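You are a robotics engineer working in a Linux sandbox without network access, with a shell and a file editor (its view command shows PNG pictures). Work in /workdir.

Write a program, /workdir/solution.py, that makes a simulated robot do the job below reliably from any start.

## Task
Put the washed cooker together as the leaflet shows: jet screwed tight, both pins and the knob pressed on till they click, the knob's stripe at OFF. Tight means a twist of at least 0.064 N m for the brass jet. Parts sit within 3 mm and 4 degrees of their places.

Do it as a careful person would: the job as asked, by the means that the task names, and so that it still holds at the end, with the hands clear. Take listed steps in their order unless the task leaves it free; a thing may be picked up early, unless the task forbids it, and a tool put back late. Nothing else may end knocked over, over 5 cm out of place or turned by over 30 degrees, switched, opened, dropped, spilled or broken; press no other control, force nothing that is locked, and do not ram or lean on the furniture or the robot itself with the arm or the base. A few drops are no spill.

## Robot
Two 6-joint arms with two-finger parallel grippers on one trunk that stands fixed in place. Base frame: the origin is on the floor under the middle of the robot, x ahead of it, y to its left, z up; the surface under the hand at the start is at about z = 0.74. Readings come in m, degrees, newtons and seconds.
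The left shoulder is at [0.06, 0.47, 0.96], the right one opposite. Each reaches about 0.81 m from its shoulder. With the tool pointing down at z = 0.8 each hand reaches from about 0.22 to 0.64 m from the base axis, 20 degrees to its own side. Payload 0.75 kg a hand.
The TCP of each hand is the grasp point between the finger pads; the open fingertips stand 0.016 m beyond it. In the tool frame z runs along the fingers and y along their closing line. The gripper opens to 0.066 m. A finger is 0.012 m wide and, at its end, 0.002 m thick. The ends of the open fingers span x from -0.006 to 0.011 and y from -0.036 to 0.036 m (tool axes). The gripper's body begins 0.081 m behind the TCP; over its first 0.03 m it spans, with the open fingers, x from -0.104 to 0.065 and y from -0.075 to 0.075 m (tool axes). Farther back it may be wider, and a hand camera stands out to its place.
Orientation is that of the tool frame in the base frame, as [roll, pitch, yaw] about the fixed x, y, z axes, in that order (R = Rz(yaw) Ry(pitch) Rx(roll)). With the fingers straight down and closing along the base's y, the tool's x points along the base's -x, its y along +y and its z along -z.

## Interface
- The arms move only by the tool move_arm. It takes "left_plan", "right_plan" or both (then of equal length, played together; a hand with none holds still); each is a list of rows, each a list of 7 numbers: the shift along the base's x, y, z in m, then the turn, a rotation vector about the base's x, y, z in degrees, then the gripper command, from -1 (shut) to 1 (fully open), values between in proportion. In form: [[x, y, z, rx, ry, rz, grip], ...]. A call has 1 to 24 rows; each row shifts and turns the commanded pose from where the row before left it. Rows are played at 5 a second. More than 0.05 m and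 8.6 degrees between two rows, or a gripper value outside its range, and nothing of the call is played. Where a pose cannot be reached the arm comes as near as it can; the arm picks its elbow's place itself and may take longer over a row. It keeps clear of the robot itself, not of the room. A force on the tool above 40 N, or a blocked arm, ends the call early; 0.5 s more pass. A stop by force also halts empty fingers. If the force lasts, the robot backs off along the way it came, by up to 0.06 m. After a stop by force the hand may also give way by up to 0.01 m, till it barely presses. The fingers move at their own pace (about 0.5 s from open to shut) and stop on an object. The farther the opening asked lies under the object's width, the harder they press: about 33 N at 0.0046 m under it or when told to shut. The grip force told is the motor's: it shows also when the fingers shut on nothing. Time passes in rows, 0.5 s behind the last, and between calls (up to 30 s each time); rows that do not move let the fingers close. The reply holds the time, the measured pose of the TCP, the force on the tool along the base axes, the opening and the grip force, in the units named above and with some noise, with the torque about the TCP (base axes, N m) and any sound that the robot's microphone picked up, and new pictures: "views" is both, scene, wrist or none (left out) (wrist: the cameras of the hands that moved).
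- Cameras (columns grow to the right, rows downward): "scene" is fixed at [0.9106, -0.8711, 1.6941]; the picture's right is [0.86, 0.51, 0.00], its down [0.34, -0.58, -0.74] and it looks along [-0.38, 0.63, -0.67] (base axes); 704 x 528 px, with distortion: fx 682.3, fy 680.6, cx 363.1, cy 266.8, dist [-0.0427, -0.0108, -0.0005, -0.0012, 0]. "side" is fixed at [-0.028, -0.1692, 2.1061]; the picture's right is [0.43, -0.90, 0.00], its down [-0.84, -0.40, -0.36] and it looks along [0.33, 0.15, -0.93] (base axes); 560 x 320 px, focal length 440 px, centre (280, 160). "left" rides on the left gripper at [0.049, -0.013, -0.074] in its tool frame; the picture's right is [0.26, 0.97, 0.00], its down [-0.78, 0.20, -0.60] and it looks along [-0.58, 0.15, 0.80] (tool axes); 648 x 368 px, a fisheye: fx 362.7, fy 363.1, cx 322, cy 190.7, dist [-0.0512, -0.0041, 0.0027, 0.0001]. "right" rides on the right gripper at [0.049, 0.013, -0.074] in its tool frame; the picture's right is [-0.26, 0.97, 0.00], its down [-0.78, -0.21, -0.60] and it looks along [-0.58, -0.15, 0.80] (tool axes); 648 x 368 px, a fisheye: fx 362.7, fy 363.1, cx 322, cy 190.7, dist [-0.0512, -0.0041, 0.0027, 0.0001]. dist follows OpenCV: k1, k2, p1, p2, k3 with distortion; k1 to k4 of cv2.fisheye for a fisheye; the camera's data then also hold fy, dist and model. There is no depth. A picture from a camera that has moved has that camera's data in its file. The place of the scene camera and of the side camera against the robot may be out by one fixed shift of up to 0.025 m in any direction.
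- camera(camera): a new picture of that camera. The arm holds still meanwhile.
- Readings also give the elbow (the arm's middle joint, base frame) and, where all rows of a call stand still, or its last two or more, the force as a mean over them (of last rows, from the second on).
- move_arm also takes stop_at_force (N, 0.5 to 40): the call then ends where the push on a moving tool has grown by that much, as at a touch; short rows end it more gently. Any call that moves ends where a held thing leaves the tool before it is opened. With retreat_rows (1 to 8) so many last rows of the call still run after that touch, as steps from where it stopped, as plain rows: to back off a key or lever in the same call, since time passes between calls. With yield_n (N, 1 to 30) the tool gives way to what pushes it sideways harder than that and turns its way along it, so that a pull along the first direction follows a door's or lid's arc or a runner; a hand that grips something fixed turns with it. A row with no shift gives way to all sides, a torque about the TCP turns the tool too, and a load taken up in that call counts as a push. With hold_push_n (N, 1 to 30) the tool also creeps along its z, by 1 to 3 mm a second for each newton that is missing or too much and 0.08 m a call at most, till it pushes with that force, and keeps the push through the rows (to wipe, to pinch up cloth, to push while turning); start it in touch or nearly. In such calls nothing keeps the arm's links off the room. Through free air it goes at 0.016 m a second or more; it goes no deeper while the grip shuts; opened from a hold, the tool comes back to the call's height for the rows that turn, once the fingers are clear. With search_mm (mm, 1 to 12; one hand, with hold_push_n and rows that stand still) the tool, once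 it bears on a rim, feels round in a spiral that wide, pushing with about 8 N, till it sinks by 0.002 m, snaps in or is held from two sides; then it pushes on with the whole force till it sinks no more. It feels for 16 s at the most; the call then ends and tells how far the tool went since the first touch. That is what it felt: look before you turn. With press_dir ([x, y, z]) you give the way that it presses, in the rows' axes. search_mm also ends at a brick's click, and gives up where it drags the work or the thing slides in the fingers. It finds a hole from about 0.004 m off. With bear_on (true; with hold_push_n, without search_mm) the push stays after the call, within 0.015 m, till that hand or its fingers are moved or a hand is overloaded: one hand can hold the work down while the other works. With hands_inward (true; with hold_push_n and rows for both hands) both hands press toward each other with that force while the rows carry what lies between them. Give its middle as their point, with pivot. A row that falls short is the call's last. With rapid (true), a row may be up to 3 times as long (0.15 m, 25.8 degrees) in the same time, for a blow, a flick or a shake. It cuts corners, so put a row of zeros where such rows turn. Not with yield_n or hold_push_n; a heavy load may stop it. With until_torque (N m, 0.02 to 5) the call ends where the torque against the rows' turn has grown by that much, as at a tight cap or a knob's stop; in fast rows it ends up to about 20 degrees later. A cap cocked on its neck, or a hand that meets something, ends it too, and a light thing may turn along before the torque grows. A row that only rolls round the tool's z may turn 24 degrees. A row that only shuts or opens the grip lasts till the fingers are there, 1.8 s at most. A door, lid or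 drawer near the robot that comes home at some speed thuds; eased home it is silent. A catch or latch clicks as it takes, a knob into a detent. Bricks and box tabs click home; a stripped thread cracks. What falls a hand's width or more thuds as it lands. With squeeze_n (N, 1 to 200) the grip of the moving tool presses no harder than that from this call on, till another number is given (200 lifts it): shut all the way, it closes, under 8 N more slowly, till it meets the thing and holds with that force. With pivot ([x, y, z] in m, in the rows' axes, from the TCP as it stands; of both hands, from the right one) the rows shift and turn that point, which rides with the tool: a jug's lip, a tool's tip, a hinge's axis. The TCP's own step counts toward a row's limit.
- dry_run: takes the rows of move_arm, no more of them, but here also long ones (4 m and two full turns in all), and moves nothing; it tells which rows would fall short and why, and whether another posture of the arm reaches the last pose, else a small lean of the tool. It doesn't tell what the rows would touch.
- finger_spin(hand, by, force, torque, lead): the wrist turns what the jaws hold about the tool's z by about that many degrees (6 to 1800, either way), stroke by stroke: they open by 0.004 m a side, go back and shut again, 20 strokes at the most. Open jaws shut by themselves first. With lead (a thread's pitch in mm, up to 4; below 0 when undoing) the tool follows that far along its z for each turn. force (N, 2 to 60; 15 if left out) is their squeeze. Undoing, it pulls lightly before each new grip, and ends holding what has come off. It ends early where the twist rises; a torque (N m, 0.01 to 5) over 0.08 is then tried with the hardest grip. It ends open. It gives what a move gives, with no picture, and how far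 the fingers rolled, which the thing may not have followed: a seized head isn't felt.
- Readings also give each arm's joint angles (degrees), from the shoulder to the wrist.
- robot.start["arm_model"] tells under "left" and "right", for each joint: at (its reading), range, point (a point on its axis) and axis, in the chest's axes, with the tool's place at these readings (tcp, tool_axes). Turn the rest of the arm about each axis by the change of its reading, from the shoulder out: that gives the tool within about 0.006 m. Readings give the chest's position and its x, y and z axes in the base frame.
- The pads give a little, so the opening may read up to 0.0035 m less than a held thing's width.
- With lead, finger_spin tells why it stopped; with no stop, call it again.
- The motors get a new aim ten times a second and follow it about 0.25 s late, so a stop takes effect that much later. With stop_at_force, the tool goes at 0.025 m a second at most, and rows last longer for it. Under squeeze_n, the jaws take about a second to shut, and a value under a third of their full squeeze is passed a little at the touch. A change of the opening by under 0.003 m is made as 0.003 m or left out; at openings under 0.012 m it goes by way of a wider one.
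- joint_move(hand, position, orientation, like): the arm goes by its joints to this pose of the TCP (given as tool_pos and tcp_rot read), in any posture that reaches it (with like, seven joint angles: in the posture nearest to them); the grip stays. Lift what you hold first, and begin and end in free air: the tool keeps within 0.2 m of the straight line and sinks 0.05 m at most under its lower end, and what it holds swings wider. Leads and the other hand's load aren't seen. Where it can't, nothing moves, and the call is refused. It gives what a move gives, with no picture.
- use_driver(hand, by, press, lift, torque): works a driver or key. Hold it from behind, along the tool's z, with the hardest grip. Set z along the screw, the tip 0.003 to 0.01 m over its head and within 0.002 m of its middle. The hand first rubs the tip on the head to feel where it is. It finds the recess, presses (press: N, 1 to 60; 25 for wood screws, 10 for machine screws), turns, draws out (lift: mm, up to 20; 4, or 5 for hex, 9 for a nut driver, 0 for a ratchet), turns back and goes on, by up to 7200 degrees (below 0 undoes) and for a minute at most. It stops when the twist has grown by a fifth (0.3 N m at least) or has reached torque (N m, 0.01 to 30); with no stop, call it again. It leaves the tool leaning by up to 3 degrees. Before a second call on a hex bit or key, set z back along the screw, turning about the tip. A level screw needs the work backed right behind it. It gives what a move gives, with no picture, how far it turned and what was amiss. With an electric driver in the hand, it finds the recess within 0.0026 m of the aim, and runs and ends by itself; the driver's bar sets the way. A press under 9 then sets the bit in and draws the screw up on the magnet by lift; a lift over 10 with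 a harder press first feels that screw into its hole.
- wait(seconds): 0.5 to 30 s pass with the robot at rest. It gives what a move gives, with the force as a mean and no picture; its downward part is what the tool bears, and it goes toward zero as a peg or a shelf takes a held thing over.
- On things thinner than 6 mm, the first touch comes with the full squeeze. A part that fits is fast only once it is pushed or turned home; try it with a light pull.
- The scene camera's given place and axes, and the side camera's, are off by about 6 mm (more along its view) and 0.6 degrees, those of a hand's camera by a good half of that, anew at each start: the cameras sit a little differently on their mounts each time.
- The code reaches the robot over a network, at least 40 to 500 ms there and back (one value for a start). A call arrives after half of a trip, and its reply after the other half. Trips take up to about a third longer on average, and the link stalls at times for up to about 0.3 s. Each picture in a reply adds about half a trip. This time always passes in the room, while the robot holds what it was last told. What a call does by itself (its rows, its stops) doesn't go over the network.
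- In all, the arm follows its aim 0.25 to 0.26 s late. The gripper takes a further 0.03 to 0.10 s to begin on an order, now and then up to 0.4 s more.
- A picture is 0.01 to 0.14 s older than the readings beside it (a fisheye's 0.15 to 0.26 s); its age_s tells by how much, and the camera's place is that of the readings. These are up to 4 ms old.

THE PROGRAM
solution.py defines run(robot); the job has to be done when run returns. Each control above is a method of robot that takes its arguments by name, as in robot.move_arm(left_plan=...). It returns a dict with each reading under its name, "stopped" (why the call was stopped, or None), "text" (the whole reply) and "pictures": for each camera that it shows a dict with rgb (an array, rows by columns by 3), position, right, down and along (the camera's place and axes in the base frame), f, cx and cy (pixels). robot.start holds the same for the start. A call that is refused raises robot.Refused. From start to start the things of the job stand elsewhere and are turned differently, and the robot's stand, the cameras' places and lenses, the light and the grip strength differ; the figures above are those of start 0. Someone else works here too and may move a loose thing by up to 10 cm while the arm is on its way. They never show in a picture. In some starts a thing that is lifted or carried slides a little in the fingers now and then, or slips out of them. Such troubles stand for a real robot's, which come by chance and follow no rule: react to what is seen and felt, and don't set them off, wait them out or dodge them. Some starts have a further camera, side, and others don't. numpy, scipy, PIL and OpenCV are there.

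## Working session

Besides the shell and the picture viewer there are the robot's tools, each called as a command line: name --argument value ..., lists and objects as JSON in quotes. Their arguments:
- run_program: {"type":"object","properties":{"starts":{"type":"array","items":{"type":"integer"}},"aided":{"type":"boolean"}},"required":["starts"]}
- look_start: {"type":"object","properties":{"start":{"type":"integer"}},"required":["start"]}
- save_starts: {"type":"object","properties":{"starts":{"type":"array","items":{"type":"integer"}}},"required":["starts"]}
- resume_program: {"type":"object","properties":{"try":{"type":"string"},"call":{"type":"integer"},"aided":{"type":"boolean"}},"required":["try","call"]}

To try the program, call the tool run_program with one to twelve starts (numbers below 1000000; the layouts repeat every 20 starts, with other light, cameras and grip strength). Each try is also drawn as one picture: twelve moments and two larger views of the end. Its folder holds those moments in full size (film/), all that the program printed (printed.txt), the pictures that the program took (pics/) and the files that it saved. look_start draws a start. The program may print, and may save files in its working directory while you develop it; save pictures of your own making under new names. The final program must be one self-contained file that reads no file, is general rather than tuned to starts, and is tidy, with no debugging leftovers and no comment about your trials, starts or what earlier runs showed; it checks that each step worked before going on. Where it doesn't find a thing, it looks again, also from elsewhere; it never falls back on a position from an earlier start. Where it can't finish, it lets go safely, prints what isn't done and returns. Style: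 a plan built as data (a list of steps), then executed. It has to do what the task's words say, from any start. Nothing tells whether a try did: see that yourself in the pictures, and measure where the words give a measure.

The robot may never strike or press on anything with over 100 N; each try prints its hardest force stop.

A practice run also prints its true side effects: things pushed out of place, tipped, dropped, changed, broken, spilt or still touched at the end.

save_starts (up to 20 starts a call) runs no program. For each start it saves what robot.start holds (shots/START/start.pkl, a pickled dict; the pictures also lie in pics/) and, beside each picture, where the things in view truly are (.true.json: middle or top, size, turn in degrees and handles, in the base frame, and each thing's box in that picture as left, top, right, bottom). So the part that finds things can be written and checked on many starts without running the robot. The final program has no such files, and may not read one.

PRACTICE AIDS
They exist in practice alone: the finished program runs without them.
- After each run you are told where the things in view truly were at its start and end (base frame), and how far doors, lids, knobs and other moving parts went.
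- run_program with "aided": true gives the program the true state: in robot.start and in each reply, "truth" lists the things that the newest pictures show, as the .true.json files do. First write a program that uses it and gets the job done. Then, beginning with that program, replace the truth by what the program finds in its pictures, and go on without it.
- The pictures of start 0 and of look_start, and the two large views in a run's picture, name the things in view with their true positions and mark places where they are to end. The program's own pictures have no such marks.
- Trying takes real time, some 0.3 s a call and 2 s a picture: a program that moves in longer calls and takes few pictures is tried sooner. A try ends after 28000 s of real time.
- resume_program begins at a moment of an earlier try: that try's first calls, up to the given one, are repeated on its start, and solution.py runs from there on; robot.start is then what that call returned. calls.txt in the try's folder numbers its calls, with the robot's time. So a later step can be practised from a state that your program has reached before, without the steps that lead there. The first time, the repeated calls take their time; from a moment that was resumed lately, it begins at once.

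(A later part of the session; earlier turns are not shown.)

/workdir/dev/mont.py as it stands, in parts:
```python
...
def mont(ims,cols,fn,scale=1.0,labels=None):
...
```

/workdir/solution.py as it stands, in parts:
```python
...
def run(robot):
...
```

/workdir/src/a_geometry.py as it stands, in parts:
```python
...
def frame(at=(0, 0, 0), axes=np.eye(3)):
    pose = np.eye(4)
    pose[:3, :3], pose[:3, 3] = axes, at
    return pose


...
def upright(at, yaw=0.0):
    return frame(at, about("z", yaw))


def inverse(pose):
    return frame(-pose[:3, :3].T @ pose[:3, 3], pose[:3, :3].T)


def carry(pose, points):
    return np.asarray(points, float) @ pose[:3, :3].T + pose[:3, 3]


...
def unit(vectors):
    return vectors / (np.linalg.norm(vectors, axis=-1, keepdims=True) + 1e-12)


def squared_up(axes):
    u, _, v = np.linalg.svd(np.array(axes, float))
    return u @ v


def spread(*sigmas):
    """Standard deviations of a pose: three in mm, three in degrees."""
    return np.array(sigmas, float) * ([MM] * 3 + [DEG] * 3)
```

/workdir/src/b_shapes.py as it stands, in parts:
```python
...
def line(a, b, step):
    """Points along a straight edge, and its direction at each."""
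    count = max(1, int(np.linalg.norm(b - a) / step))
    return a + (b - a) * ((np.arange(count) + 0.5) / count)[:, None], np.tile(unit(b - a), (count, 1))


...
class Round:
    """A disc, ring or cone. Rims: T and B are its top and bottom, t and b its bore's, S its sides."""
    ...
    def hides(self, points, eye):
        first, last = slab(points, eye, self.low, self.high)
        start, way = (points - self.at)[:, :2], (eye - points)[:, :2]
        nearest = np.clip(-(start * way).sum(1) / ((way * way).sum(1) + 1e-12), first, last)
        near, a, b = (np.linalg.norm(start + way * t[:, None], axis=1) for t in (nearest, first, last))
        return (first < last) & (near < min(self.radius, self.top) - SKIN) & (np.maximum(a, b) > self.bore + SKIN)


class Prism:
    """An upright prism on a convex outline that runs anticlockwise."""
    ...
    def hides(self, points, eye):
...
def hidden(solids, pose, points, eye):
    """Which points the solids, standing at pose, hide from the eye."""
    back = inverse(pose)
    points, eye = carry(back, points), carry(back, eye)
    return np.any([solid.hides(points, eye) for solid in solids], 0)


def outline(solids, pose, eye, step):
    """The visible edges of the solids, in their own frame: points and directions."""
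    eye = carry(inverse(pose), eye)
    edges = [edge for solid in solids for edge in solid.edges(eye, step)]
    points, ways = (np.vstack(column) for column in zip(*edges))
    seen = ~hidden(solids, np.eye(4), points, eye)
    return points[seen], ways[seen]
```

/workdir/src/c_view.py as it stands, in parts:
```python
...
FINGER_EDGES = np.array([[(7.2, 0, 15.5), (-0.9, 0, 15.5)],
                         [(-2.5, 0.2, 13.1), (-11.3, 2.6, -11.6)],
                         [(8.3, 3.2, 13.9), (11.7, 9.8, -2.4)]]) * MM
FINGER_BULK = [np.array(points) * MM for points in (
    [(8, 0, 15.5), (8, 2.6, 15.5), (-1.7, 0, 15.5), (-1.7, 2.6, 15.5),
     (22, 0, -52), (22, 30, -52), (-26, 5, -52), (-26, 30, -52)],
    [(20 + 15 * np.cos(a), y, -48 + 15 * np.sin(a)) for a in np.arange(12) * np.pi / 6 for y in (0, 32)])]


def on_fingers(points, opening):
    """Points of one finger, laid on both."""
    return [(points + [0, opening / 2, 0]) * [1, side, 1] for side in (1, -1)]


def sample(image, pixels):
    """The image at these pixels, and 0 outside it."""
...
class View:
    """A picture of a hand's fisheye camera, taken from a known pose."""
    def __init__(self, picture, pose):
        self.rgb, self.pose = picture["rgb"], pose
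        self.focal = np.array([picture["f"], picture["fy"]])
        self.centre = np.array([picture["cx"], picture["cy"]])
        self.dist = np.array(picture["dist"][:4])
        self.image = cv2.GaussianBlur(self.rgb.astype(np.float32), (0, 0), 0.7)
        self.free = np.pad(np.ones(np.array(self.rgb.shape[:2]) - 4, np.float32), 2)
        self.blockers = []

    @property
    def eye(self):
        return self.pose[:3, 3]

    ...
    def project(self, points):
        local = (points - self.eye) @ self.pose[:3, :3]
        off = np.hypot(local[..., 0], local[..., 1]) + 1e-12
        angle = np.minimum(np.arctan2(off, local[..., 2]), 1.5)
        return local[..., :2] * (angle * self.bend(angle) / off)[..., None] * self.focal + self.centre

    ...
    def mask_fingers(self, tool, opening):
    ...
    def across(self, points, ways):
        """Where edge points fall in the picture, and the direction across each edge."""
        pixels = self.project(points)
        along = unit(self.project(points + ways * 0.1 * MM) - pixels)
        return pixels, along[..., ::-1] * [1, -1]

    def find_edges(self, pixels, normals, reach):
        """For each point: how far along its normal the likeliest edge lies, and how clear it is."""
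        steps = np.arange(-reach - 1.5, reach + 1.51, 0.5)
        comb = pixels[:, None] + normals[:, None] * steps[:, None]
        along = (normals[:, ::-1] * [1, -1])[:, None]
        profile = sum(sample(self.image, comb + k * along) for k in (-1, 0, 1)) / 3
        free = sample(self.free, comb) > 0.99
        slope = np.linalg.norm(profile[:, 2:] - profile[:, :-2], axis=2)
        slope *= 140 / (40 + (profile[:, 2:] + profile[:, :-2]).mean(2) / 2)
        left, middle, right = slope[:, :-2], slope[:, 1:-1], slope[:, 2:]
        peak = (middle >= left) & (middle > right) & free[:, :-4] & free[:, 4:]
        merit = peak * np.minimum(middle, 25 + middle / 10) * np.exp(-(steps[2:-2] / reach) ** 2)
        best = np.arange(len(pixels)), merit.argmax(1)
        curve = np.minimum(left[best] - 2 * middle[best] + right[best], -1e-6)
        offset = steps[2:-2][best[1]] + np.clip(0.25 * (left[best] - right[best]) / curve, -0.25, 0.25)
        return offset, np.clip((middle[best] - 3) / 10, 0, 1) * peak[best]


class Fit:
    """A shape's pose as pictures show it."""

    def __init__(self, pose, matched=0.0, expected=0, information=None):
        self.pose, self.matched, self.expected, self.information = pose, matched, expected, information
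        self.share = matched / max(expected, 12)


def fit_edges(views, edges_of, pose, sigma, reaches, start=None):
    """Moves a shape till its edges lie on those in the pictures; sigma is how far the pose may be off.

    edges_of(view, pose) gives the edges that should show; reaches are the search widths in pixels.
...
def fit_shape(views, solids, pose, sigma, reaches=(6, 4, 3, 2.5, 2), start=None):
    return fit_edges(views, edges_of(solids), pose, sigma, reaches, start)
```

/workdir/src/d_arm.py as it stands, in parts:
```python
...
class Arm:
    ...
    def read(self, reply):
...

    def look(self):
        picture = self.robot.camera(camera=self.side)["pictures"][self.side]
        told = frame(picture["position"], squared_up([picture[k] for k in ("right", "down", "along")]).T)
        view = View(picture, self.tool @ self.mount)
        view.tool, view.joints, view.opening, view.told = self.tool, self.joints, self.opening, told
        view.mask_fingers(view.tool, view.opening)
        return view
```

```bash
cd /workdir; cat dev/core.py dev/mont.py dev/lay.py dev/t1.py; cat dev/bodyfit.py; cat dev/fing2.py
```

```text
import glob,sys,pickle
sys.path.insert(0,'/workdir/dev')
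for _f in sorted(glob.glob('/workdir/src/*.py')): exec(compile(open(_f).read(),_f,'exec'))
from mont import mont
from lay import truth,short
np.set_printoptions(suppress=True,linewidth=200,precision=2)
def dots(im,px,k,col=(255,0,0),r=.7):
    for p in px:
        if np.all(abs(p)<2000): cv2.circle(im,tuple(int(a) for a in ((p+.5)*k-.5)*16),int(16*r),col,-1,cv2.LINE_AA,4)
def draw(view,items,k=2,crop=None):
    im=cv2.resize(view.rgb,None,fx=k,fy=k,interpolation=cv2.INTER_CUBIC)
    for (solids,pose),col in zip(items,[(255,0,0),(0,255,0),(0,0,255),(255,0,255),(0,255,255)]*5):
        P=carry(pose,edges_of(solids)(view,pose)[0]); dots(im,view.project(P[view.sees(P)]),k,col)
    if crop is not None:
        c=(view.project(crop[0])*k).astype(int); h=int(crop[1]*k); im=np.pad(im,((h,h),(h,h),(0,0)))
        c=np.clip(c,0,[im.shape[1]-2*h,im.shape[0]-2*h]); im=im[c[1]:c[1]+2*h,c[0]:c[0]+2*h]
    return im
import pickle,sys,cv2,numpy as np
def mont(ims,cols,fn,scale=1.0,labels=None):
    ims=[cv2.resize(i,None,fx=scale,fy=scale,interpolation=cv2.INTER_CUBIC if scale>1 else cv2.INTER_AREA) if scale!=1 else i.copy() for i in ims]
    H=max(i.shape[0] for i in ims); W=max(i.shape[1] for i in ims)
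    out=np.zeros((H*((len(ims)+cols-1)//cols),W*cols,3),np.uint8)
    for k,i in enumerate(ims):
        i=np.ascontiguousarray(i)
        if labels is not None: cv2.putText(i,str(labels[k]),(3,14),0,.5,(255,0,255),1,cv2.LINE_AA)
        out[k//cols*H:k//cols*H+i.shape[0],k%cols*W:k%cols*W+i.shape[1]]=i
    cv2.imwrite(fn,out[...,::-1])
import pickle,cv2,numpy as np,json
short={'spare cooker body':'body','mixing tube':'tube','burner head':'head','brass burner crown':'crown','burner cap':'cap','drip ring':'ring','spare pan support':'supp','knob collar':'collar','brass jet':'jet','spare cooker knob':'knob','spark pin':'spark','flame sensor':'sensor','pin block':'block','pan support tray':'trayL','burner tray':'trayR','cooker leaflet':'leaf'}
def truth(s):
    T={}
    for c in ['scene','left','right','side']:
        try:
            for t in json.load(open(f'/workdir/shots/{s}/pics/000_{c}.true.json'))['things']: T[short.get(t['name'],t['name'])]=t
        except FileNotFoundError: pass
    return T
if __name__=='__main__':
  for grp,ref in ((['body','trayR','trayL','leaf'],None),(['head','crown','cap','jet','tube','ring'],'trayR'),(['block','spark','sensor','knob','collar','supp'],'trayL')):
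    print(grp)
    for s in range(20):
        T=truth(s); o=f'{s:2d} '
        for n in grp:
            if n not in T: o+=' '*20; continue
            c=np.array(T[n]['centre']); y=T[n]['yaw']
            if ref:
                a=np.radians(T[ref]['yaw']+90); d=c-T[ref]['centre']
                c=np.array([d[0]*np.cos(a)+d[1]*np.sin(a),-d[0]*np.sin(a)+d[1]*np.cos(a),c[2]])
            o+=f'|{c[0]*1000:4.0f} {c[1]*1000:4.0f} {c[2]*1000:3.0f} {y:4.0f} '
        print(o)
  print(set(n for s in range(20) for n in truth(s)))
  for n in short.values(): print(n,set(tuple(truth(s)[n]['size']) for s in range(20) if n in truth(s)))
from core import *
L=pickle.load(open('../runs/007_start9/log.pkl','rb'))
ims=[]
for i in (0,2,4,6,8,10):
    l=L[i]; pic=l['pic']; T=frame(l['p'],l['R']); c=inverse(T)@frame(pic['position'],squared_up([pic[k] for k in ("right", "down", "along")]).T)
    c=nudged(c,spread(1.7,.4,-2.4,-.1,.2,-.3) if i<6 else spread(-.6,-.3,2.9,-.3,.4,-.3))
    v=View(pic,c); v.mask_fingers(np.eye(4),l['open']); im=(255*(v.rgb/255)**.6).astype(np.uint8); im[...,0][v.free<.5]=140; ims.append(im)
mont(ims,3,'../tmp/a.png',.8)
from vis0 import *
from lay import truth
G0=dict(zt=0.805,xb=0.108,xf=-0.168,hw=0.138,rp=0.062,zp=0.003,rw=0.036,zw=0.003,rf=0.035,zf=-0.018,rb=0.009,zb=-0.010,
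  sx=-0.037,sy=0.037,cx=-0.037,cy=-0.037,so=0.007,si=0.0035,zs=0.011,kx=-0.125,ky=-0.085,rk=0.008,zk=0.004,rs=0.003,zsp=0.024)
def circ(c,r,n):
    a=np.arange(n)*2*np.pi/n; u=np.stack([np.cos(a),np.sin(a),0*a],1)
    return np.array(c)+r*u, np.stack([-u[:,1],u[:,0],0*a],1)
def seg(a,b,n):
    a,b=np.array(a,float),np.array(b,float); t=(np.arange(n)+.5)/n
    return a+(b-a)*t[:,None], np.tile((b-a)/np.linalg.norm(b-a),(n,1))
def model(g):
    xb,xf,h=g['xb'],g['xf'],g['hw']
    F=dict(back=seg([xb,-h,0],[xb,h,0],40),front=seg([xf,-h,0],[xf,h,0],40),left=seg([xf,h,0],[xb,h,0],40),right=seg([xf,-h,0],[xb,-h,0],40),
      plate=circ([0,0,g['zp']],g['rp'],48),well=circ([0,0,g['zw']],g['rw'],48),floor=circ([0,0,g['zf']],g['rf'],48),boss=circ([0,0,g['zb']],g['rb'],24),
      wo=circ([g['sx'],g['sy'],g['zs']],g['so'],16),wi=circ([g['sx'],g['sy'],g['zs']],g['si'],12),co=circ([g['cx'],g['cy'],g['zs']],g['so'],16),ci=circ([g['cx'],g['cy'],g['zs']],g['si'],12),
      bush=circ([g['kx'],g['ky'],g['zk']],g['rk'],16),spin=circ([g['kx'],g['ky'],g['zsp']],g['rs'],10))
    return np.vstack([f[0] for f in F.values()]),np.vstack([f[1] for f in F.values()]),np.concatenate([[k]*len(f[0]) for k,f in F.items()])
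def toworld(g,t,P,vec=False):
    a=np.radians(t['yaw']+90); R=Rot.from_euler('z',a).as_matrix()
    if vec: return P@R.T
    return (P+[0.0247,0,0])@R.T+[t['centre'][0],t['centre'][1],g['zt']]
def prep(pic):
    im=pic['rgb'].astype(np.float32); gr=im.mean(2)
    dark=(cv2.GaussianBlur(gr,(0,0),1)<75).astype(np.uint8); n,lab=cv2.connectedComponents(cv2.morphologyEx(dark,cv2.MORPH_OPEN,np.ones((5,5))))
    m=np.isin(lab,[k for k in np.unique(lab[-1]) if k]); m=cv2.dilate(m.astype(np.uint8),np.ones((9,9)))>0
    return cv2.GaussianBlur(im,(0,0),0.7),m
def search(cam,im,mask,P,T,rng):
    p=cam.project(P); t=cam.project(P+T*1e-4)-p; t/=np.linalg.norm(t,axis=1)[:,None]+1e-12; n=np.stack([t[:,1],-t[:,0]],1)
    s=np.arange(-rng-1,rng+1.01,0.5); Q=p[:,None,None]+n[:,None,None]*s[None,:,None,None]+t[:,None,None]*np.array([-1,0,1.])[None,None,:,None]
    Q=Q.astype(np.float32).reshape(len(P),-1,2)
    v=cv2.remap(im,Q[...,0],Q[...,1],cv2.INTER_LINEAR).reshape(len(P),len(s),3,3).mean(2)
    bad=cv2.remap(mask.astype(np.uint8),Q[...,0],Q[...,1],cv2.INTER_NEAREST,borderMode=cv2.BORDER_CONSTANT,borderValue=1).any(1)
    d=np.linalg.norm(v[:,2:]-v[:,:-2],axis=2); ss=s[1:-1]
    pk=(d[:,1:-1]>=d[:,2:])&(d[:,1:-1]>=d[:,:-2]); sc=np.where(pk,np.minimum(d[:,1:-1],25)*np.exp(-.5*(ss[1:-1]/rng)**2*2),0); k=sc.argmax(1)+1; i=np.arange(len(P))
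    a,b,c=d[i,k-1],d[i,k],d[i,k+1]; off=ss[k]+0.25*(a-c)/np.minimum(a-2*b+c,-1e-6)
    w=np.clip((b-3)/10,0,1)*(~bad)*(sc.max(1)>0)
    return p+n*off[:,None],n,w,off
def vis(cam,g,t,P,names):
    o=toworld(g,t,np.array([0,0,g['zw']])); d=cam.pos-P; X=P+d*((o[2]-P[:,2])/d[:,2])[:,None]
    return ~((P[:,2]<o[2]-0.003)&np.isin(names,['floor','boss'])&(np.linalg.norm(X-o,axis=1)>g['rw']-0.002))
def blobs(pic):
    h=cv2.cvtColor(cv2.GaussianBlur(pic['rgb'],(0,0),1),cv2.COLOR_RGB2HSV); out=[]
    for lo,hi in ((4,15),(19,30)):
        m=((h[...,0]>=lo)&(h[...,0]<=hi)&(h[...,1]>150)&(h[...,2]>60)).astype(np.uint8)
        n,lab,st,ce=cv2.connectedComponentsWithStats(cv2.morphologyEx(m,cv2.MORPH_CLOSE,np.ones((5,5)))); out.append([ce[k] for k in range(1,n) if st[k,4]>50])
    return out
def fit(cam0,im,mask,g,t,x,rngs,ab):
    P,T,names=model(g); P=toworld(g,t,P); T=toworld(g,t,T,True)
    for r in rngs:
        cam=cam0.moved(x,ab); q,n,w,off=search(cam,im,mask,P,T,r); w=w*vis(cam,g,t,P,names)
        if r>6: w=w*~np.isin(names,['wi','ci','spin','floor'])
        f=lambda x:np.r_[((cam0.moved(x,ab).project(P)-q)*n).sum(1)*w,x[:3]/0.02,x[3:]/0.05]
        x=least_squares(f,x,loss='cauchy',f_scale=r/4,x_scale=[.001]*3+[.005]*3).x
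    return x,(w*np.exp(-off**2/2)).sum(),(q,n,w)
def init(l,g,t):
    cam0=Cam(l['pic']); im,mask=prep(l['pic']); cu,br=blobs(l['pic']); ab=toworld(g,t,np.zeros(3))
    K=toworld(g,t,np.array([[g['cx'],g['cy'],g['zs']-.003],[0,0,g['zb']]])); pk=cam0.project(K)
    if not cu or not br: return None
    obs=np.array([min(c,key=lambda c:np.linalg.norm(c-p)) for c,p in zip((cu,br),pk)])
    best=None; rng=np.random.default_rng(0)
    for k in range(8):
        x0=np.r_[0,0,rng.normal(0,.008),rng.normal(0,.04,3)]*(k>0)
        x=least_squares(lambda x:np.r_[(cam0.moved(x,ab).project(K)-obs).ravel()/2,(x-x0)/[.03,.03,.005,.02,.02,.02]],x0,x_scale=[.001]*3+[.005]*3).x
        r=fit(cam0,im,mask,g,t,x,[16,12,8,6,4,3],ab)
        if best is None or r[1]>best[1]: best=r
    return best
def ba(views,g,iters,fixed=('zt','hw')):
    keys=[k for k in g if k not in fixed]
    for it in range(iters):
        H=np.eye(len(keys))*(1/0.003)**2; b=np.zeros(len(keys))
        for v in views:
            t=v['t']; ab=toworld(g,t,np.zeros(3)); c0=Cam(v['pic'])
            v['x'],v['sc'],(q,n,w)=fit(c0,v['im'],v['mask'],g,t,v['x'],[4 if it<iters//2 else 2.5]*1,ab)
            f=lambda g,x:((c0.moved(x,ab).project(toworld(g,t,model(g)[0]))-q)*n).sum(1)
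            r=f(g,v['x']); W=w/np.sqrt(1+(r/0.8)**2)
            Jg=np.stack([(f({**g,k:g[k]+1e-5},v['x'])-r)/1e-5 for k in keys],1)*W[:,None]; Jx=np.stack([(f(g,v['x']+e*1e-5)-r)/1e-5 for e in np.eye(6)],1)*W[:,None]
            Jg=Jg-Jx@np.linalg.lstsq(Jx,Jg,rcond=None)[0]; H+=Jg.T@Jg; b-=Jg.T@(r*W)
        d=np.linalg.solve(H,b); g={**g,**{k:g[k]+1.3*x for k,x in zip(keys,d)}}
    return g
def overlay(v,g,k=2):
    t=v['t']; cam=Cam(v['pic']).moved(v['x'],toworld(g,t,np.zeros(3))); im=cv2.resize(v['pic']['rgb'],None,fx=k,fy=k,interpolation=cv2.INTER_CUBIC)
    for p in cam.project(toworld(g,t,model(g)[0])): cv2.circle(im,tuple(int(a) for a in ((p+.5)*k-.5)*16),12,(255,0,0),-1,cv2.LINE_AA,4)
    return im
if __name__=='__main__':
    views=[]
    for run,s in (('006_start9',9),('005_start2',2)):
        for l in pickle.load(open(f'/workdir/runs/{run}/log.pkl','rb')):
            if l['tag'] not in('body','burner','spindle'): continue
            t=truth(s)['body']; r=init(l,G0,t)
            if r is None: continue
            im,mask=prep(l['pic']); views.append({**l,'x':r[0],'sc':r[1],'t':t,'im':im,'mask':mask,'s':s})
    print([int(v['sc']) for v in views]); g=ba(views,G0,10)
    for v in views:
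        r=init(v,g,v['t'])
        if r[1]>v['sc']*1.05: v['x']=r[0]
    g=ba(views,g,12); print({k:round(x*1000,1) for k,x in g.items()}); print([int(v['sc']) for v in views])
    pickle.dump((views,g),open('/workdir/tmp/ba.pkl','wb'))
    mont([overlay(views[i],g)[:600,300:1000] for i in (0,15,31,42,-8,-3)],3,'/workdir/tmp/a.png',0.85)
from vis0 import *
from bodyfit import search,seg
np.set_printoptions(suppress=True,linewidth=200,precision=2)
L=pickle.load(open('../runs/007_start9/log.pkl','rb'))
def toolcam(l):
    c=Cam(l['pic']); return Cam(l['pic'],l['R'].T@(c.pos-l['p']),c.A@l['R'])
groups=[[L[i] for i in (0,1,2)],[L[i] for i in (6,7,8)]]
for s in range(20):
    d=pickle.load(open(f'../shots/{s}/start.pkl','rb'))
    for sd in ('left','right'): groups.append([dict(pic=d['pictures'][sd],p=np.array(d[sd+'_tool_pos']),R=Rot.from_euler('xyz',d[sd+'_tcp_rot'],degrees=True).as_matrix(),open=d[sd+'_opening'],side=sd)])
g=np.array([6.5,16,-3.5,16.,-8,0,-14, 1.0,12,10.,-4])  # ax az bx bz | far end x y z(fixed) | thick, outer end x y z(fixed)
def model(g,op):
    P=[];T=[]
    for sg in (1,-1):
        f=lambda x,y,z:np.array([x,sg*(y+op*500),z])*1e-3
        for a,b,n in ((f(g[0],0,g[1]),f(g[2],0,g[3]),6),(f(g[2],0,g[3]),f(g[4],g[5],-14),14),(f(g[0],g[7],g[1]),f(g[8],g[9],-4),12)):
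            p,t=seg(a+(b-a)*.08,b-(b-a)*.08,n); P.append(p); T.append(t)
    return np.vstack(P),np.vstack(T)
X=np.zeros((len(groups),6)); pri=np.array([.002]*3+[.004]*3)
for G in groups:
    for l in G: l['im']=cv2.GaussianBlur(np.sqrt(l['pic']['rgb'].astype(np.float32))*16,(0,0),.7); l['c']=toolcam(l)
def srch(cam,im,P,T,r):
    p=cam.project(P); t=cam.project(P+T*1e-4)-p; t/=np.linalg.norm(t,axis=1)[:,None]; n=np.stack([t[:,1],-t[:,0]],1)
    s=np.arange(-r,r+.01,.25); Q=(p[:,None]+n[:,None]*s[None,:,None]).astype(np.float32); v=cv2.remap(im,Q[...,0],Q[...,1],cv2.INTER_CUBIC).mean(2)**2/256
    d=np.abs(v[:,4:]-v[:,:-4]); k=d.argmax(1); return p+n*s[2:-2][k][:,None],n,np.clip(d.max(1)/20,0,1)
for it,r in enumerate([20,20,16,12,10,8,6,5,4,4,3,3,3,3]):
    H=np.eye(11)/5**2; b=np.zeros(11); rs=[]
    for i,G in enumerate(groups):
        M=[srch(l['c'].moved(X[i]),l['im'],*model(g,l['open']),r) for l in G]
        f=lambda g,x:np.r_[np.concatenate([((l['c'].moved(x).project(model(g,l['open'])[0])-q)*n).sum(1)*w for l,(q,n,w) in zip(G,M)]),x/pri*.5]
        X[i]=least_squares(lambda x:f(g,x),X[i],loss='soft_l1',x_scale=pri).x
        e=f(g,X[i]); W=1/np.sqrt(1+(e/(r/4))**2); rs.append(np.median(abs(e)))
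        Jg=np.stack([(f(g+d*.01,X[i])-e)/.01 for d in np.eye(11)],1)*W[:,None]; Jx=np.stack([(f(g,X[i]+d*1e-5)-e)/1e-5 for d in np.eye(6)],1)*W[:,None]
        Jg-=Jx@np.linalg.lstsq(Jx,Jg,rcond=None)[0]; H+=Jg.T@Jg; b-=Jg.T@(e*W)
    g=g+np.linalg.solve(H,b)
print(g,np.round(rs,2)); print('t',X[:,:3].mean(0)*1e3,X[:,:3].std(0)*1e3,'r',np.degrees(X[:,3:].mean(0)),np.degrees(X[:,3:].std(0)))
tp=np.array([G[0]['c'].moved(x).pos*[1,1 if G[0]['side']=='right' else -1,1] for G,x in zip(groups,X)])*1e3; print('true cam',tp.mean(0),tp.std(0))
gp=np.array([G[0]['c'].pos*[1,1 if G[0]['side']=='right' else -1,1] for G,x in zip(groups,X)])*1e3; print('given cam',gp.mean(0),gp.std(0))
ims=[]
for i,j in ((0,0),(0,2),(1,1),(7,0)):
    l=groups[i][j]; im=cv2.resize(l['pic']['rgb'],None,fx=2,fy=2,interpolation=cv2.INTER_CUBIC)
    for p in l['c'].moved(X[i]).project(model(g,l['open'])[0]): cv2.circle(im,tuple(int(a) for a in ((p+.5)*2-.5)*16),20,(255,0,0),-1,cv2.LINE_AA,4)
    ims.append(im[150:600,200:1100])
mont(ims,2,'../tmp/a.png',.8)
for i in range(0,len(groups),2): print(i//2-1,*[(groups[j][0]['side'][0],X[j,:3].round(4)*1e3,np.degrees(X[j,3:]).round(1)) for j in (i,i+1)])
```

View /workdir/start0/pics/000_scene.png

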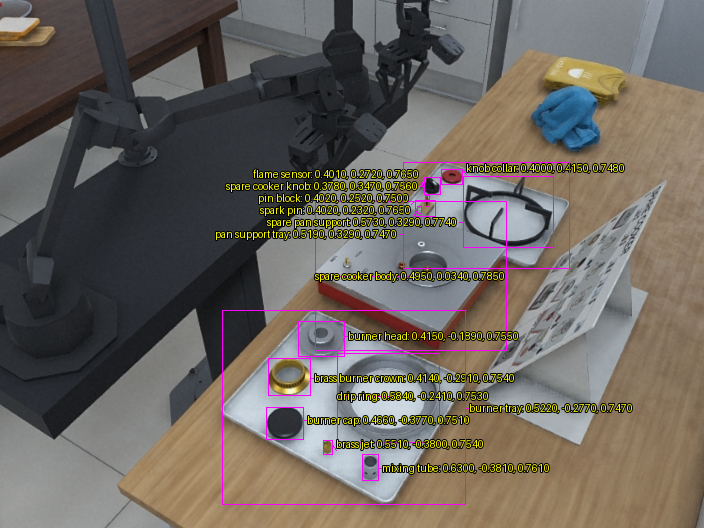

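```bash
cd /workdir; python3 -c "
import pickle,sys
sys.path.insert(0,'dev')
from mont import mont
L=pickle.load(open('runs/005_start2/log.pkl','rb'))
print(len(L),[ (i,l['tag'],l['side']) for i,l in enumerate(L)])
print(L[0].keys(), L[0]['pic'].keys())
mont([l['pic']['rgb'] for l in L],6,'tmp/a.png',.45,labels=range(len(L)))
"; ls runs/005_start2; cat runs/005_start2/calls.txt | head -20
```

```text
31 [(0, 'burner', 'right'), (1, 'burner', 'right'), (2, 'burner', 'right'), (3, 'burner', 'right'), (4, 'burner', 'right'), (5, 'spindle', 'right'), (6, 'spindle', 'right'), (7, 'spindle', 'right'), (8, 'spindle', 'right'), (9, 'burner head', 'right'), (10, 'burner head', 'right'), (11, 'brass burner crown', 'right'), (12, 'brass burner crown', 'right'), (13, 'burner cap', 'right'), (14, 'burner cap', 'right'), (15, 'brass jet', 'right'), (16, 'brass jet', 'right'), (17, 'mixing tube', 'right'), (18, 'mixing tube', 'right'), (19, 'drip ring', 'right'), (20, 'drip ring', 'right'), (21, 'spark pin', 'left'), (22, 'spark pin', 'left'), (23, 'flame sensor', 'left'), (24, 'flame sensor', 'left'), (25, 'spare cooker knob', 'left'), (26, 'spare cooker knob', 'left'), (27, 'knob collar', 'left'), (28, 'knob collar', 'left'), (29, 'spare pan support', 'left'), (30, 'spare pan support', 'left')]
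dict_keys(['tag', 'side', 'pic', 'truth', 'p', 'R', 'q', 'open', 'F']) dict_keys(['position', 'right', 'down', 'along', 'f', 'cx', 'cy', 'fy', 'dist', 'model', 'age_s', 'rgb'])
calls.txt
film
film.png
log.pkl
pics
printed.txt
solution.py
1 2.4 s move_arm
2 3.3 s move_arm
3 5.2 s move_arm
4 6.0 s move_arm
5 6.2 s camera
6 7.1 s move_arm
7 8.4 s move_arm
8 9.2 s move_arm
9 10.1 s move_arm
10 10.3 s camera
11 11.2 s move_arm
12 12.1 s move_arm
13 13.3 s move_arm
14 14.2 s move_arm
15 15.1 s move_arm
16 15.2 s camera
17 16.2 s move_arm
18 18.1 s move_arm
19 18.9 s move_arm
20 19.8 s move_arm
```

View /workdir/tmp/a.png

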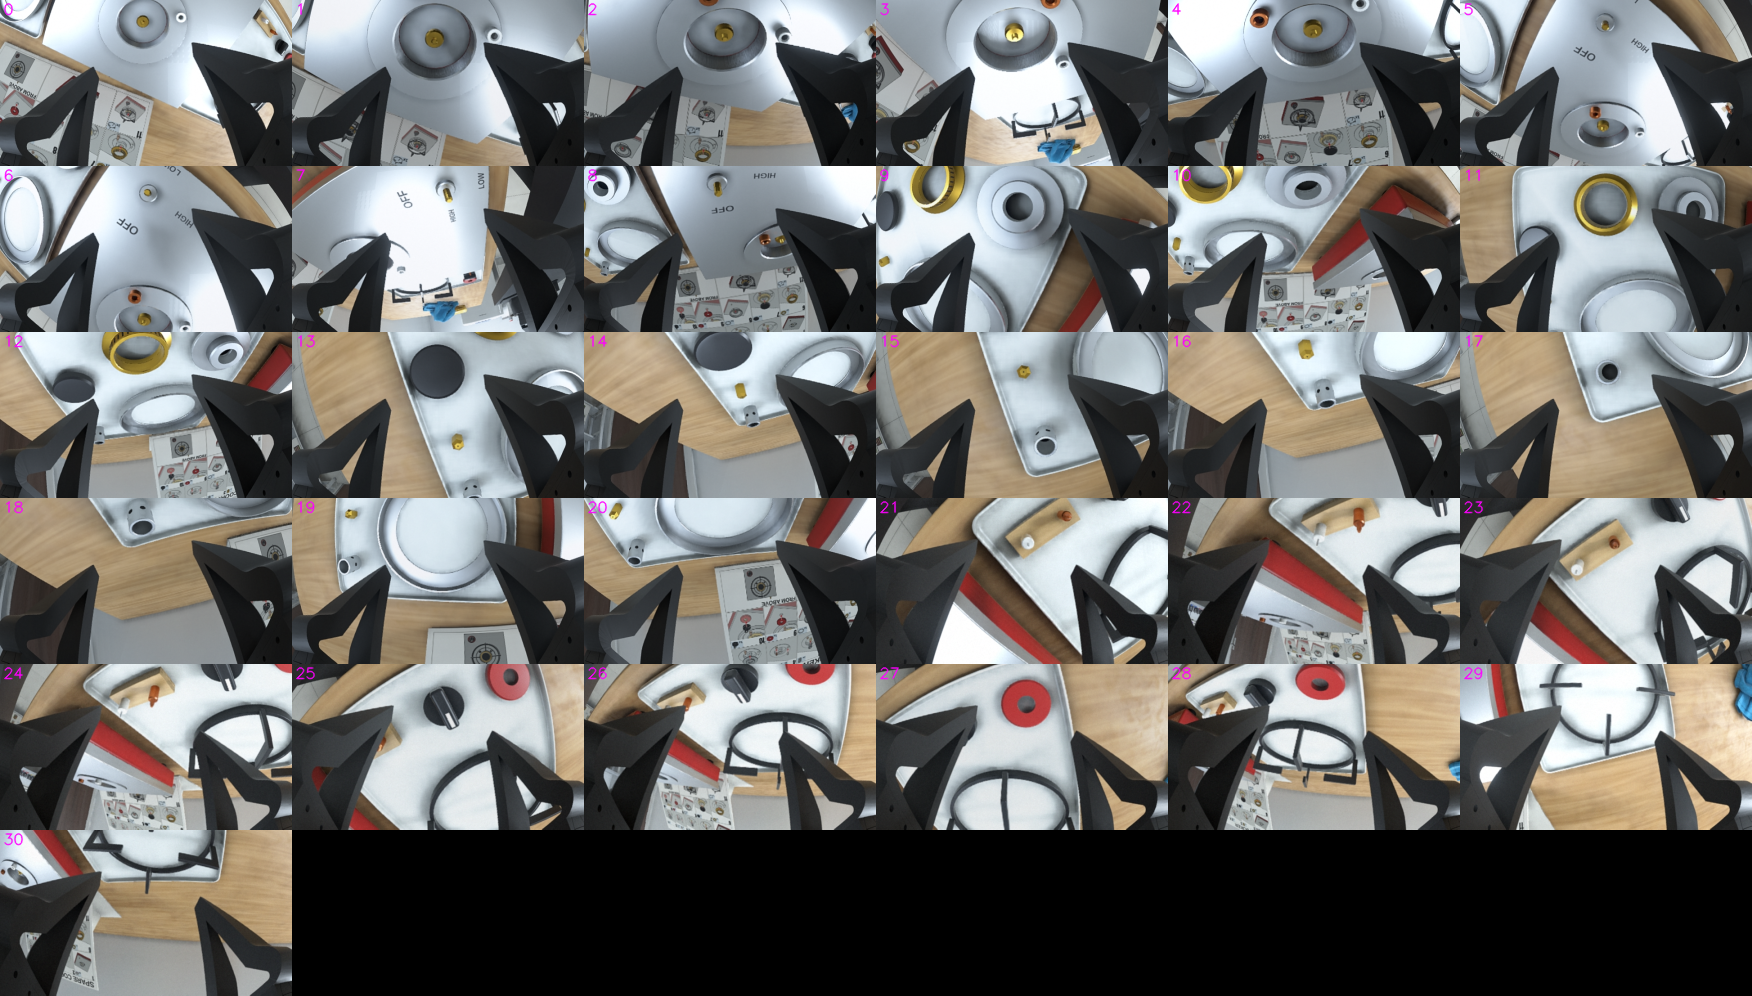

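```bash
cd /workdir/dev; python3 - <<'E'
import re
s=open('../src/c_view.py').read()
a=s.index('FINGER_BULK = ['); b=s.index('def on_fingers')
s=s[:a]+'''FINGER_BULK = [np.array(points) * MM for points in (
    [(8, 0, 15.5), (8, 2.6, 15.5), (-1.7, 0, 15.5), (-1.7, 2.6, 15.5), (12.1, 10.5, -4),
     (17, 0, -48), (17, 24, -48), (-24, 6, -48), (-24, 24, -48)],
    [(14 + 13 * np.cos(a), y, -44 + 13 * np.sin(a)) for a in np.arange(12) * np.pi / 6 for y in (8, 40)])]


'''+s[b:]
open('../src/c_view.py','w').write(s)
E
python3 t1.py
```

```text
(no output)
```

View /workdir/tmp/a.png

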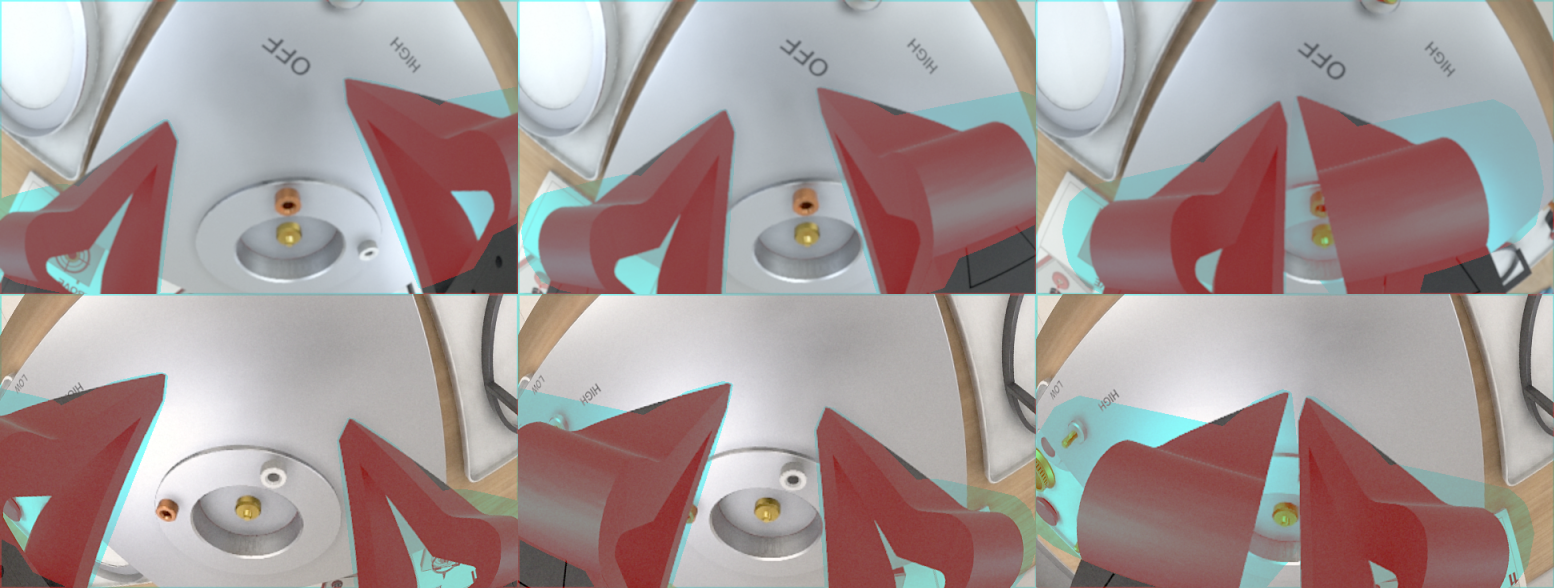

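```bash
cd /workdir/dev; python3 - <<'E'
s=open('../src/c_view.py').read()
a=s.index('FINGER_BULK = ['); b=s.index('def on_fingers')
s=s[:a]+'''FINGER_BULK = [np.array(points) * MM for points in (
    [(8, 0, 15.5), (8, 2.6, 15.5), (-1.7, 0, 15.5), (-1.7, 2.6, 15.5), (16, 18, -22),
     (17, 0, -48), (17, 24, -48), (-24, 6, -48), (-24, 24, -48)],
    [(10 + 12 * np.cos(a), y, -44 + 12 * np.sin(a)) for a in np.arange(12) * np.pi / 6 for y in (8, 38)],
    [(x, y, -48) for x in (-30, 5) for y in (10, 55)])]


'''+s[b:]
open('../src/c_view.py','w').write(s)
s=open('../src/b_shapes.py').read()
s=s.replace("return np.any([solid.hides(points, eye) for solid in solids], 0)","return np.any([solid.hides(points, eye) for solid in solids if solid.high > solid.low], 0)")
open('../src/b_shapes.py','w').write(s)
E
cat > build.sh <<'E'
#!/bin/bash
# build.sh [experiment file]: concatenates src/*.py (and the experiment, whose run() wins) into solution.py
cd /workdir; cat src/*.py $1 > solution.py; python3 -m py_compile solution.py && wc -l solution.py
E
chmod +x build.sh; python3 t1.py; python3 - <<'E'
import pickle
L=pickle.load(open('/workdir/runs/007_start9/log.pkl','rb'))
print([(l['side'],l['open']) for l in L])
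d=pickle.load(open('/workdir/shots/0/start.pkl','rb')); print(d.keys()); print(d['arm_model']['right']); print({k:v for k,v in d['pictures']['scene'].items() if k!='rgb'})
E
```

```text
[('right', 0.066), ('right', 0.0499), ('right', 0.0329), ('right', 0.0161), ('right', 0.006), ('right', 0.0), ('left', 0.066), ('left', 0.0499), ('left', 0.0329), ('left', 0.017), ('left', 0.006), ('left', 0.0)]
dict_keys(['stopped', 'text', 't', 'left_tool_pos', 'left_tcp_rot', 'left_contact_force', 'left_torque', 'left_opening', 'left_finger_force', 'left_joint angles', 'left_elbow', 'right_tool_pos', 'right_tcp_rot', 'right_contact_force', 'right_torque', 'right_opening', 'right_finger_force', 'right_joint angles', 'right_elbow', 'chest position', 'chest axes', 'pictures', 'arm_model'])
{'at': [55.22, 32.19, 0.0, 51.67, 0.11, 97.55, 54.72], 'range': [[-175.0, 175.0], [-104.0, 70.0], [0.0, 0.0], [2.0, 178.0], [-175.0, 175.0], [-105.0, 126.0], [-175.0, 175.0]], 'point': [[0.06, -0.47, -0.0481], [0.06, -0.47, 0.0], [0.06, -0.47, 0.0], [0.1799, -0.2973, 0.2222], [0.2933, -0.134, 0.2436], [0.35, -0.0523, 0.2543], [0.3484, -0.0543, 0.1496]], 'axis': [[0.0, 0.0, 1.0], [-0.8214, 0.5704, 0.0], [0.0, 0.0, 0.0], [-0.8214, 0.5704, 0.0], [0.5671, 0.8167, 0.1071], [-0.8215, 0.5702, 0.002], [-0.0155, -0.019, -0.9997]], 'slides': [False, False, False, False, False, False, False], 'tcp': [0.347, -0.0561, 0.0546], 'tool_axes': [[-0.9999, -0.008, 0.0149], [-0.0083, 0.9998, -0.0188], [-0.0147, -0.019, -0.9997]]}
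{'position': array([ 0.9106, -0.8711,  1.6941]), 'right': array([0.8598, 0.5107, 0.    ]), 'down': array([ 0.3446, -0.5802, -0.738 ]), 'along': array([-0.3769,  0.6346, -0.6748]), 'f': 682.3, 'cx': 363.1, 'cy': 266.8, 'fy': 680.6, 'dist': array([-0.0427, -0.0108, -0.0005, -0.0012,  0.    ]), 'model': 'radial', 'age_s': 0.067}
```

View /workdir/tmp/a.png

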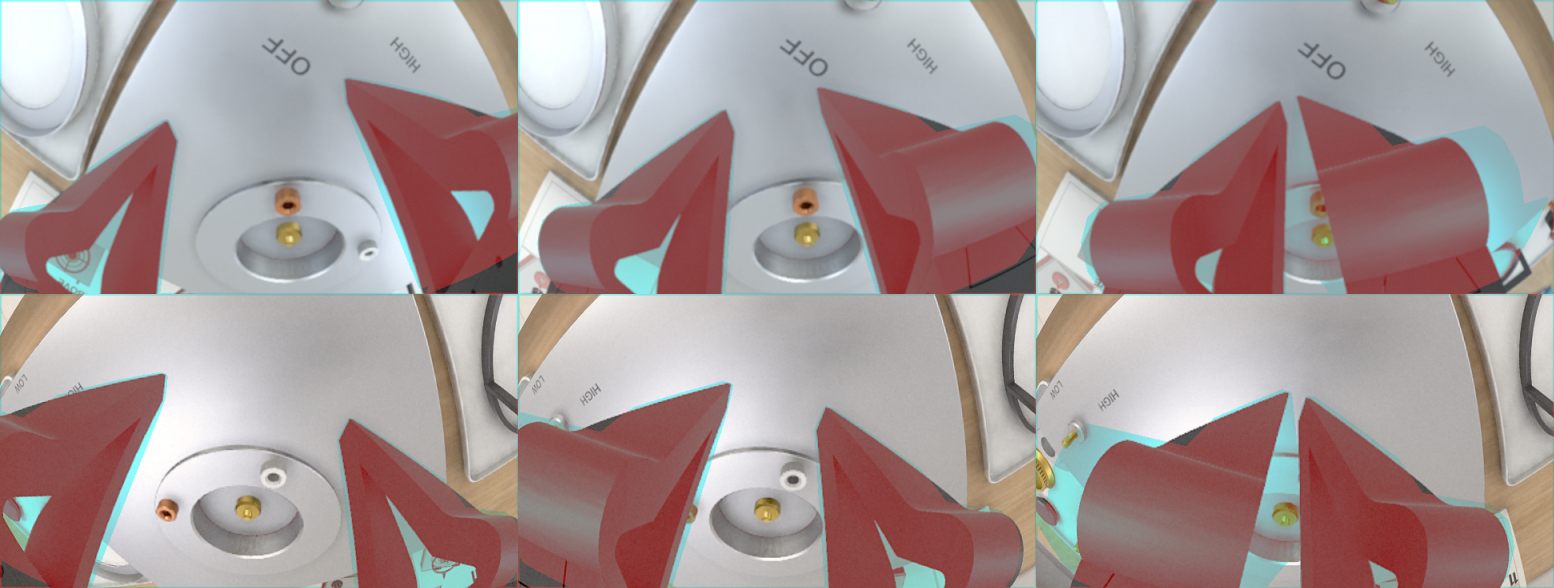

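```bash
cd /workdir/dev; python3 - <<'E'
s=open('../src/c_view.py').read()
s=s.replace('''        return offset, np.clip((middle[best] - 3) / 10, 0, 1) * peak[best]
''','''        return offset, np.clip((middle[best] - 3) / 10, 0, 1) * peak[best]

    def scan(self, points, ways, shifts, blur):
        """For each shift of these edges: how well the picture's edges run along them, to within blur pixels."""
        if blur not in self.grain:
            gain = 17 / (40 + self.image.mean(2, keepdims=True))
            dx, dy = (cv2.Sobel(self.image, -1, *order) * gain for order in ((1, 0), (0, 1)))
            grain = np.dstack([(dx * dx - dy * dy).sum(2), 2 * (dx * dy).sum(2)])
            grain *= (self.free / ((dx * dx + dy * dy).sum(2) + 50))[..., None]
            self.grain[blur] = cv2.GaussianBlur(grain, (0, 0), blur)
        pixels, normals = self.across(points + shifts[:, None], ways)
        x, y = normals[..., 0], normals[..., 1]
        return (sample(self.grain[blur], pixels) * np.stack([x * x - y * y, 2 * x * y], -1)).sum(2).mean(1)
''')
s=s.replace("        self.blockers = []\n","        self.blockers, self.grain = [], {}\n")
s+='''

def lattice(step, *halves):
    """Shifts, step apart, out to these half widths along x, y and z."""
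    ticks = [np.arange(-int(half / step), int(half / step) + 1) * step for half in halves]
    return np.stack(np.meshgrid(*ticks), -1).reshape(-1, 3)


def peaks(places, scores, apart, count):
    """Indices of the best scores whose places lie apart."""
    scores, found = np.array(scores, float), []
    while len(found) < count and np.isfinite(scores.max()):
        found.append(scores.argmax())
        scores[np.linalg.norm(places - places[found[-1]], axis=1) < apart] = -np.inf
    return found
'''
open('../src/c_view.py','w').write(s)
s=open('../src/d_arm.py').read()
a=s.index("    def look(self):")
s=s[:a]+'''    def look(self):
        view = View(self.robot.camera(camera=self.side)["pictures"][self.side], self.tool @ self.mount)
        view.tool, view.joints, view.opening = self.tool, self.joints, self.opening
        view.mask_fingers(view.tool, view.opening)
        return view
'''
open('../src/d_arm.py','w').write(s)
s=open('../src/c_view.py').read()
s=s.replace('''        self.rgb, self.pose = picture["rgb"], pose''','''        self.picture, self.rgb, self.pose = picture, picture["rgb"], pose''')
open('../src/c_view.py','w').write(s)
E
cat > ../src/e_parts.py <<'E'


# ---------------------------------------------------------------- the cooker and its parts (mm)

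TABLE = 0.74
COOKER_TOP = TABLE + 68.5 * MM
WHITE_SOCKET, COPPER_SOCKET, SPINDLE = (-37, 37), (-37, -37), (-130, -88.3)
# The cooker's frame lies on its top, in the middle of the burner; x points to the back and to OFF.
BURNER = [Round(0, 3.8, 62, bore=36.4, rims="Tt"), Round(-17.2, 0, 62, bore=35.2, rims="b"),
          Round(-17.2, -11.3, 9.3, colour="brass", rims="TBS")]
COOKER = BURNER + [
    Prism(0, 0, box(-171.7, 104.3, -138, 138), rims="T"),
    Round(3.8, 12, 6.9, bore=3, at=WHITE_SOCKET, colour="white", rims="TtS"),
    Round(3.8, 12, 6.9, bore=3, at=COPPER_SOCKET, colour="copper", rims="TBtS"),
    Round(0, 3, 8.8, at=SPINDLE, rims="T"), Round(3, 20, 3, at=SPINDLE, colour="brass", rims="TS")]
E
cat > ../src/f_survey.py <<'E'


# ---------------------------------------------------------------- calibration

def fit_mount(views, mount):
    """The camera's true place on the hand, from pictures of its own fingers."""
    def finger_edges(view, _):
        edges = [line(*ends, 1.3 * MM) for finger in on_fingers(FINGER_EDGES, view.opening) for ends in finger]
        return [np.vstack(column) for column in zip(*edges)]

    bare = [View(view.picture, mount) for view in views]
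    for view, taken in zip(bare, views):
        view.opening = taken.opening
    shifts = lattice(1.2 * MM, 11 * MM, 11 * MM, 11 * MM)
    scores = sum(view.scan(*finger_edges(view, None), shifts, 2.5) for view in bare)
    fits = [fit_edges(bare, finger_edges, np.eye(4), spread(3, 3, 3, 0.12, 0.12, 0.12), (5, 4, 3, 2, 2),
                      start=frame(shifts[k])) for k in peaks(shifts, scores, 2.5 * MM, 6)]
    best = max(fits, key=lambda fit: fit.matched)
    return inverse(best.pose) @ mount, best.share


def redness(colours):
    return (colours[..., 0] - colours[..., 1]) / (colours.sum(-1) + 30)


def spot_cooker(view, near, within):
    """Looks for the cooker in one picture: first its well, then the copper socket beside it."""
    guesses = []
    for tile in lattice(60 * MM, within + 29 * MM, within + 29 * MM, 0):
        pose = upright(near + tile)
        points, ways = outline(BURNER, pose, view.eye, 5 * MM)
        shifts = lattice(2.5 * MM, 30 * MM, 30 * MM, 0)
        for lift in (-12, 0, 12):
            lifted = shifts + unit(view.eye - pose[:3, 3]) * lift * MM
            scores = view.scan(carry(pose, points), ways, lifted, 2.5)
            guesses.append(np.r_[pose[:3, 3] + lifted[scores.argmax()], scores.max()])
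    guesses, fits = np.array(guesses), []
    for k in peaks(guesses[:, :3], guesses[:, 3], 8 * MM, 4):
        poses = [upright(guesses[k, :3], yaw) for yaw in range(0, 360, 3)]
        sockets = np.array([carry(pose, np.r_[COPPER_SOCKET, 9] * MM) for pose in poses])
        smooth = cv2.GaussianBlur(view.image * view.free[..., None], (0, 0), 4)
        pose = poses[redness(sample(smooth, view.project(sockets))).argmax()]
        fits.append(fit_shape([view], COOKER, pose, spread(8, 8, 8, 2, 2, 3), (10, 8, 8, 6, 6, 4, 4, 3, 2)))
    return max(fits, key=lambda fit: fit.matched)
E
cat > t2.py <<'E'
from core import *
import time
np.set_printoptions(precision=1)
def mk(pic,side,d):
    T=frame(d[side+'_tool_pos'],Rotation.from_euler('xyz',d[side+'_tcp_rot'],degrees=True).as_matrix())
    return T,frame(pic['position'],squared_up([pic[k] for k in ("right", "down", "along")]).T)
for s in range(20):
    d=pickle.load(open(f'../shots/{s}/start.pkl','rb')); o=''
    for side in ('left','right'):
        pic=d['pictures'][side]; T,C=mk(pic,side,d); v=View(pic,C); v.opening=d[side+'_opening']; m=inverse(T)@C
        t=time.time(); m2,sh=fit_mount([v],m); g=gap(m,m2); o+=f' | {g[:3]*1e3} {g[3:]/DEG} {sh:.2f}'
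    print(s,o,round(time.time()-t,1))
E
python3 t2.py
```

```text
0  | [-0.2  0.9  0.4] [ 0.  0. -0.] 0.92 | [-1.3  0.1  4. ] [-0.1  0.   0.1] 0.96 0.1
1  | [0.2 1.3 1.2] [-0.1  0.   0.1] 0.92 | [-2.2  3.  -0.8] [-0.  0.  0.] 0.96 0.1
2  | [-0.2 -4.5 -1.8] [ 0.1  0.  -0.2] 0.94 | [ 1.5  1.4 -3.9] [-0.1  0.   0.1] 0.97 0.1
3  | [ 1.5 -1.5 -1.5] [ 0.  0. -0.] 0.94 | [-1.   1.4  1.3] [-0. -0.  0.] 0.95 0.1
4  | [0.8 0.8 5.1] [-0.1  0.   0.1] 0.90 | [ 4.9  1.6 -3.3] [ 0.  0. -0.] 0.93 0.1
5  | [-0.8  1.3  1.4] [-0.  0.  0.] 0.92 | [-1.8  0.1 -5.8] [ 0.1 -0.  -0.1] 0.97 0.2
6  | [ 1.8 -3.1  1.1] [ 0.1  0.  -0.2] 0.92 | [-4.9 -3.2 -2.2] [-0. -0.  0.] 0.96 0.1
7  | [ 0.1 -0.9  3.2] [-0.1 -0.   0.2] 0.88 | [ 0.5 -1.6 -3.5] [-0.   0.   0.1] 0.92 0.1
8  | [ 0.3 -1.1 -1.2] [ 0. -0. -0.] 0.94 | [-2.4  1.1 -3.4] [ 0. -0. -0.] 0.95 0.1
9  | [0.3 0.  3.7] [-0.  0. -0.] 0.91 | [ 1.9  0.6 -1.5] [ 0.   0.  -0.1] 0.95 0.1
10  | [-4.9 -3.5  0.9] [ 0. -0. -0.] 0.98 | [-3.8  1.2  3.9] [-0.1  0.   0.1] 0.96 0.1
11  | [-3.8  2.4  1. ] [-0.1  0.   0.2] 0.95 | [ 7.3  1.4 -5.6] [ 0.  0. -0.] 0.96 0.1
12  | [ 1.3  1.6 -3.3] [-0.1  0.   0.1] 0.95 | [5.3 3.6 0.3] [-0.   0.   0.1] 0.96 0.1
13  | [-10.7  -2.    9.4] [ 0.   0.  -0.1] 0.96 | [ 0.9  2.1 -0.6] [ 0.  0. -0.] 0.97 0.1
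14  | [-3.7 -0.7  3.4] [ 0.1  0.  -0.2] 0.96 | [-3.4 -1.4  1.1] [ 0.1  0.  -0.1] 0.98 0.1
15  | [ 2.2 -1.  -0.3] [-0.1  0.   0. ] 0.94 | [ 2.  -0.9  5. ] [-0.1  0.   0.1] 0.87 0.1
16  | [-7.6  2.6  8. ] [ 0.  0. -0.] 0.96 | [ 1.1 -0.3 -1.1] [-0.  0. -0.] 0.92 0.1
17  | [1.8 3.5 1.8] [-0.1  0.   0.2] 0.86 | [-3.5  0.6  0.5] [-0.  0.  0.] 0.98 0.1
18  | [-1.9 -2.   3.1] [ 0.   0.  -0.1] 0.93 | [ 3.9  2.4 -9.2] [0. 0. 0.] 0.98 0.1
19  | [-3.8  0.2  3.5] [ 0.  -0.  -0.1] 0.97 | [-6.4  1.   4.3] [-0. -0. -0.] 0.97 0.1
```

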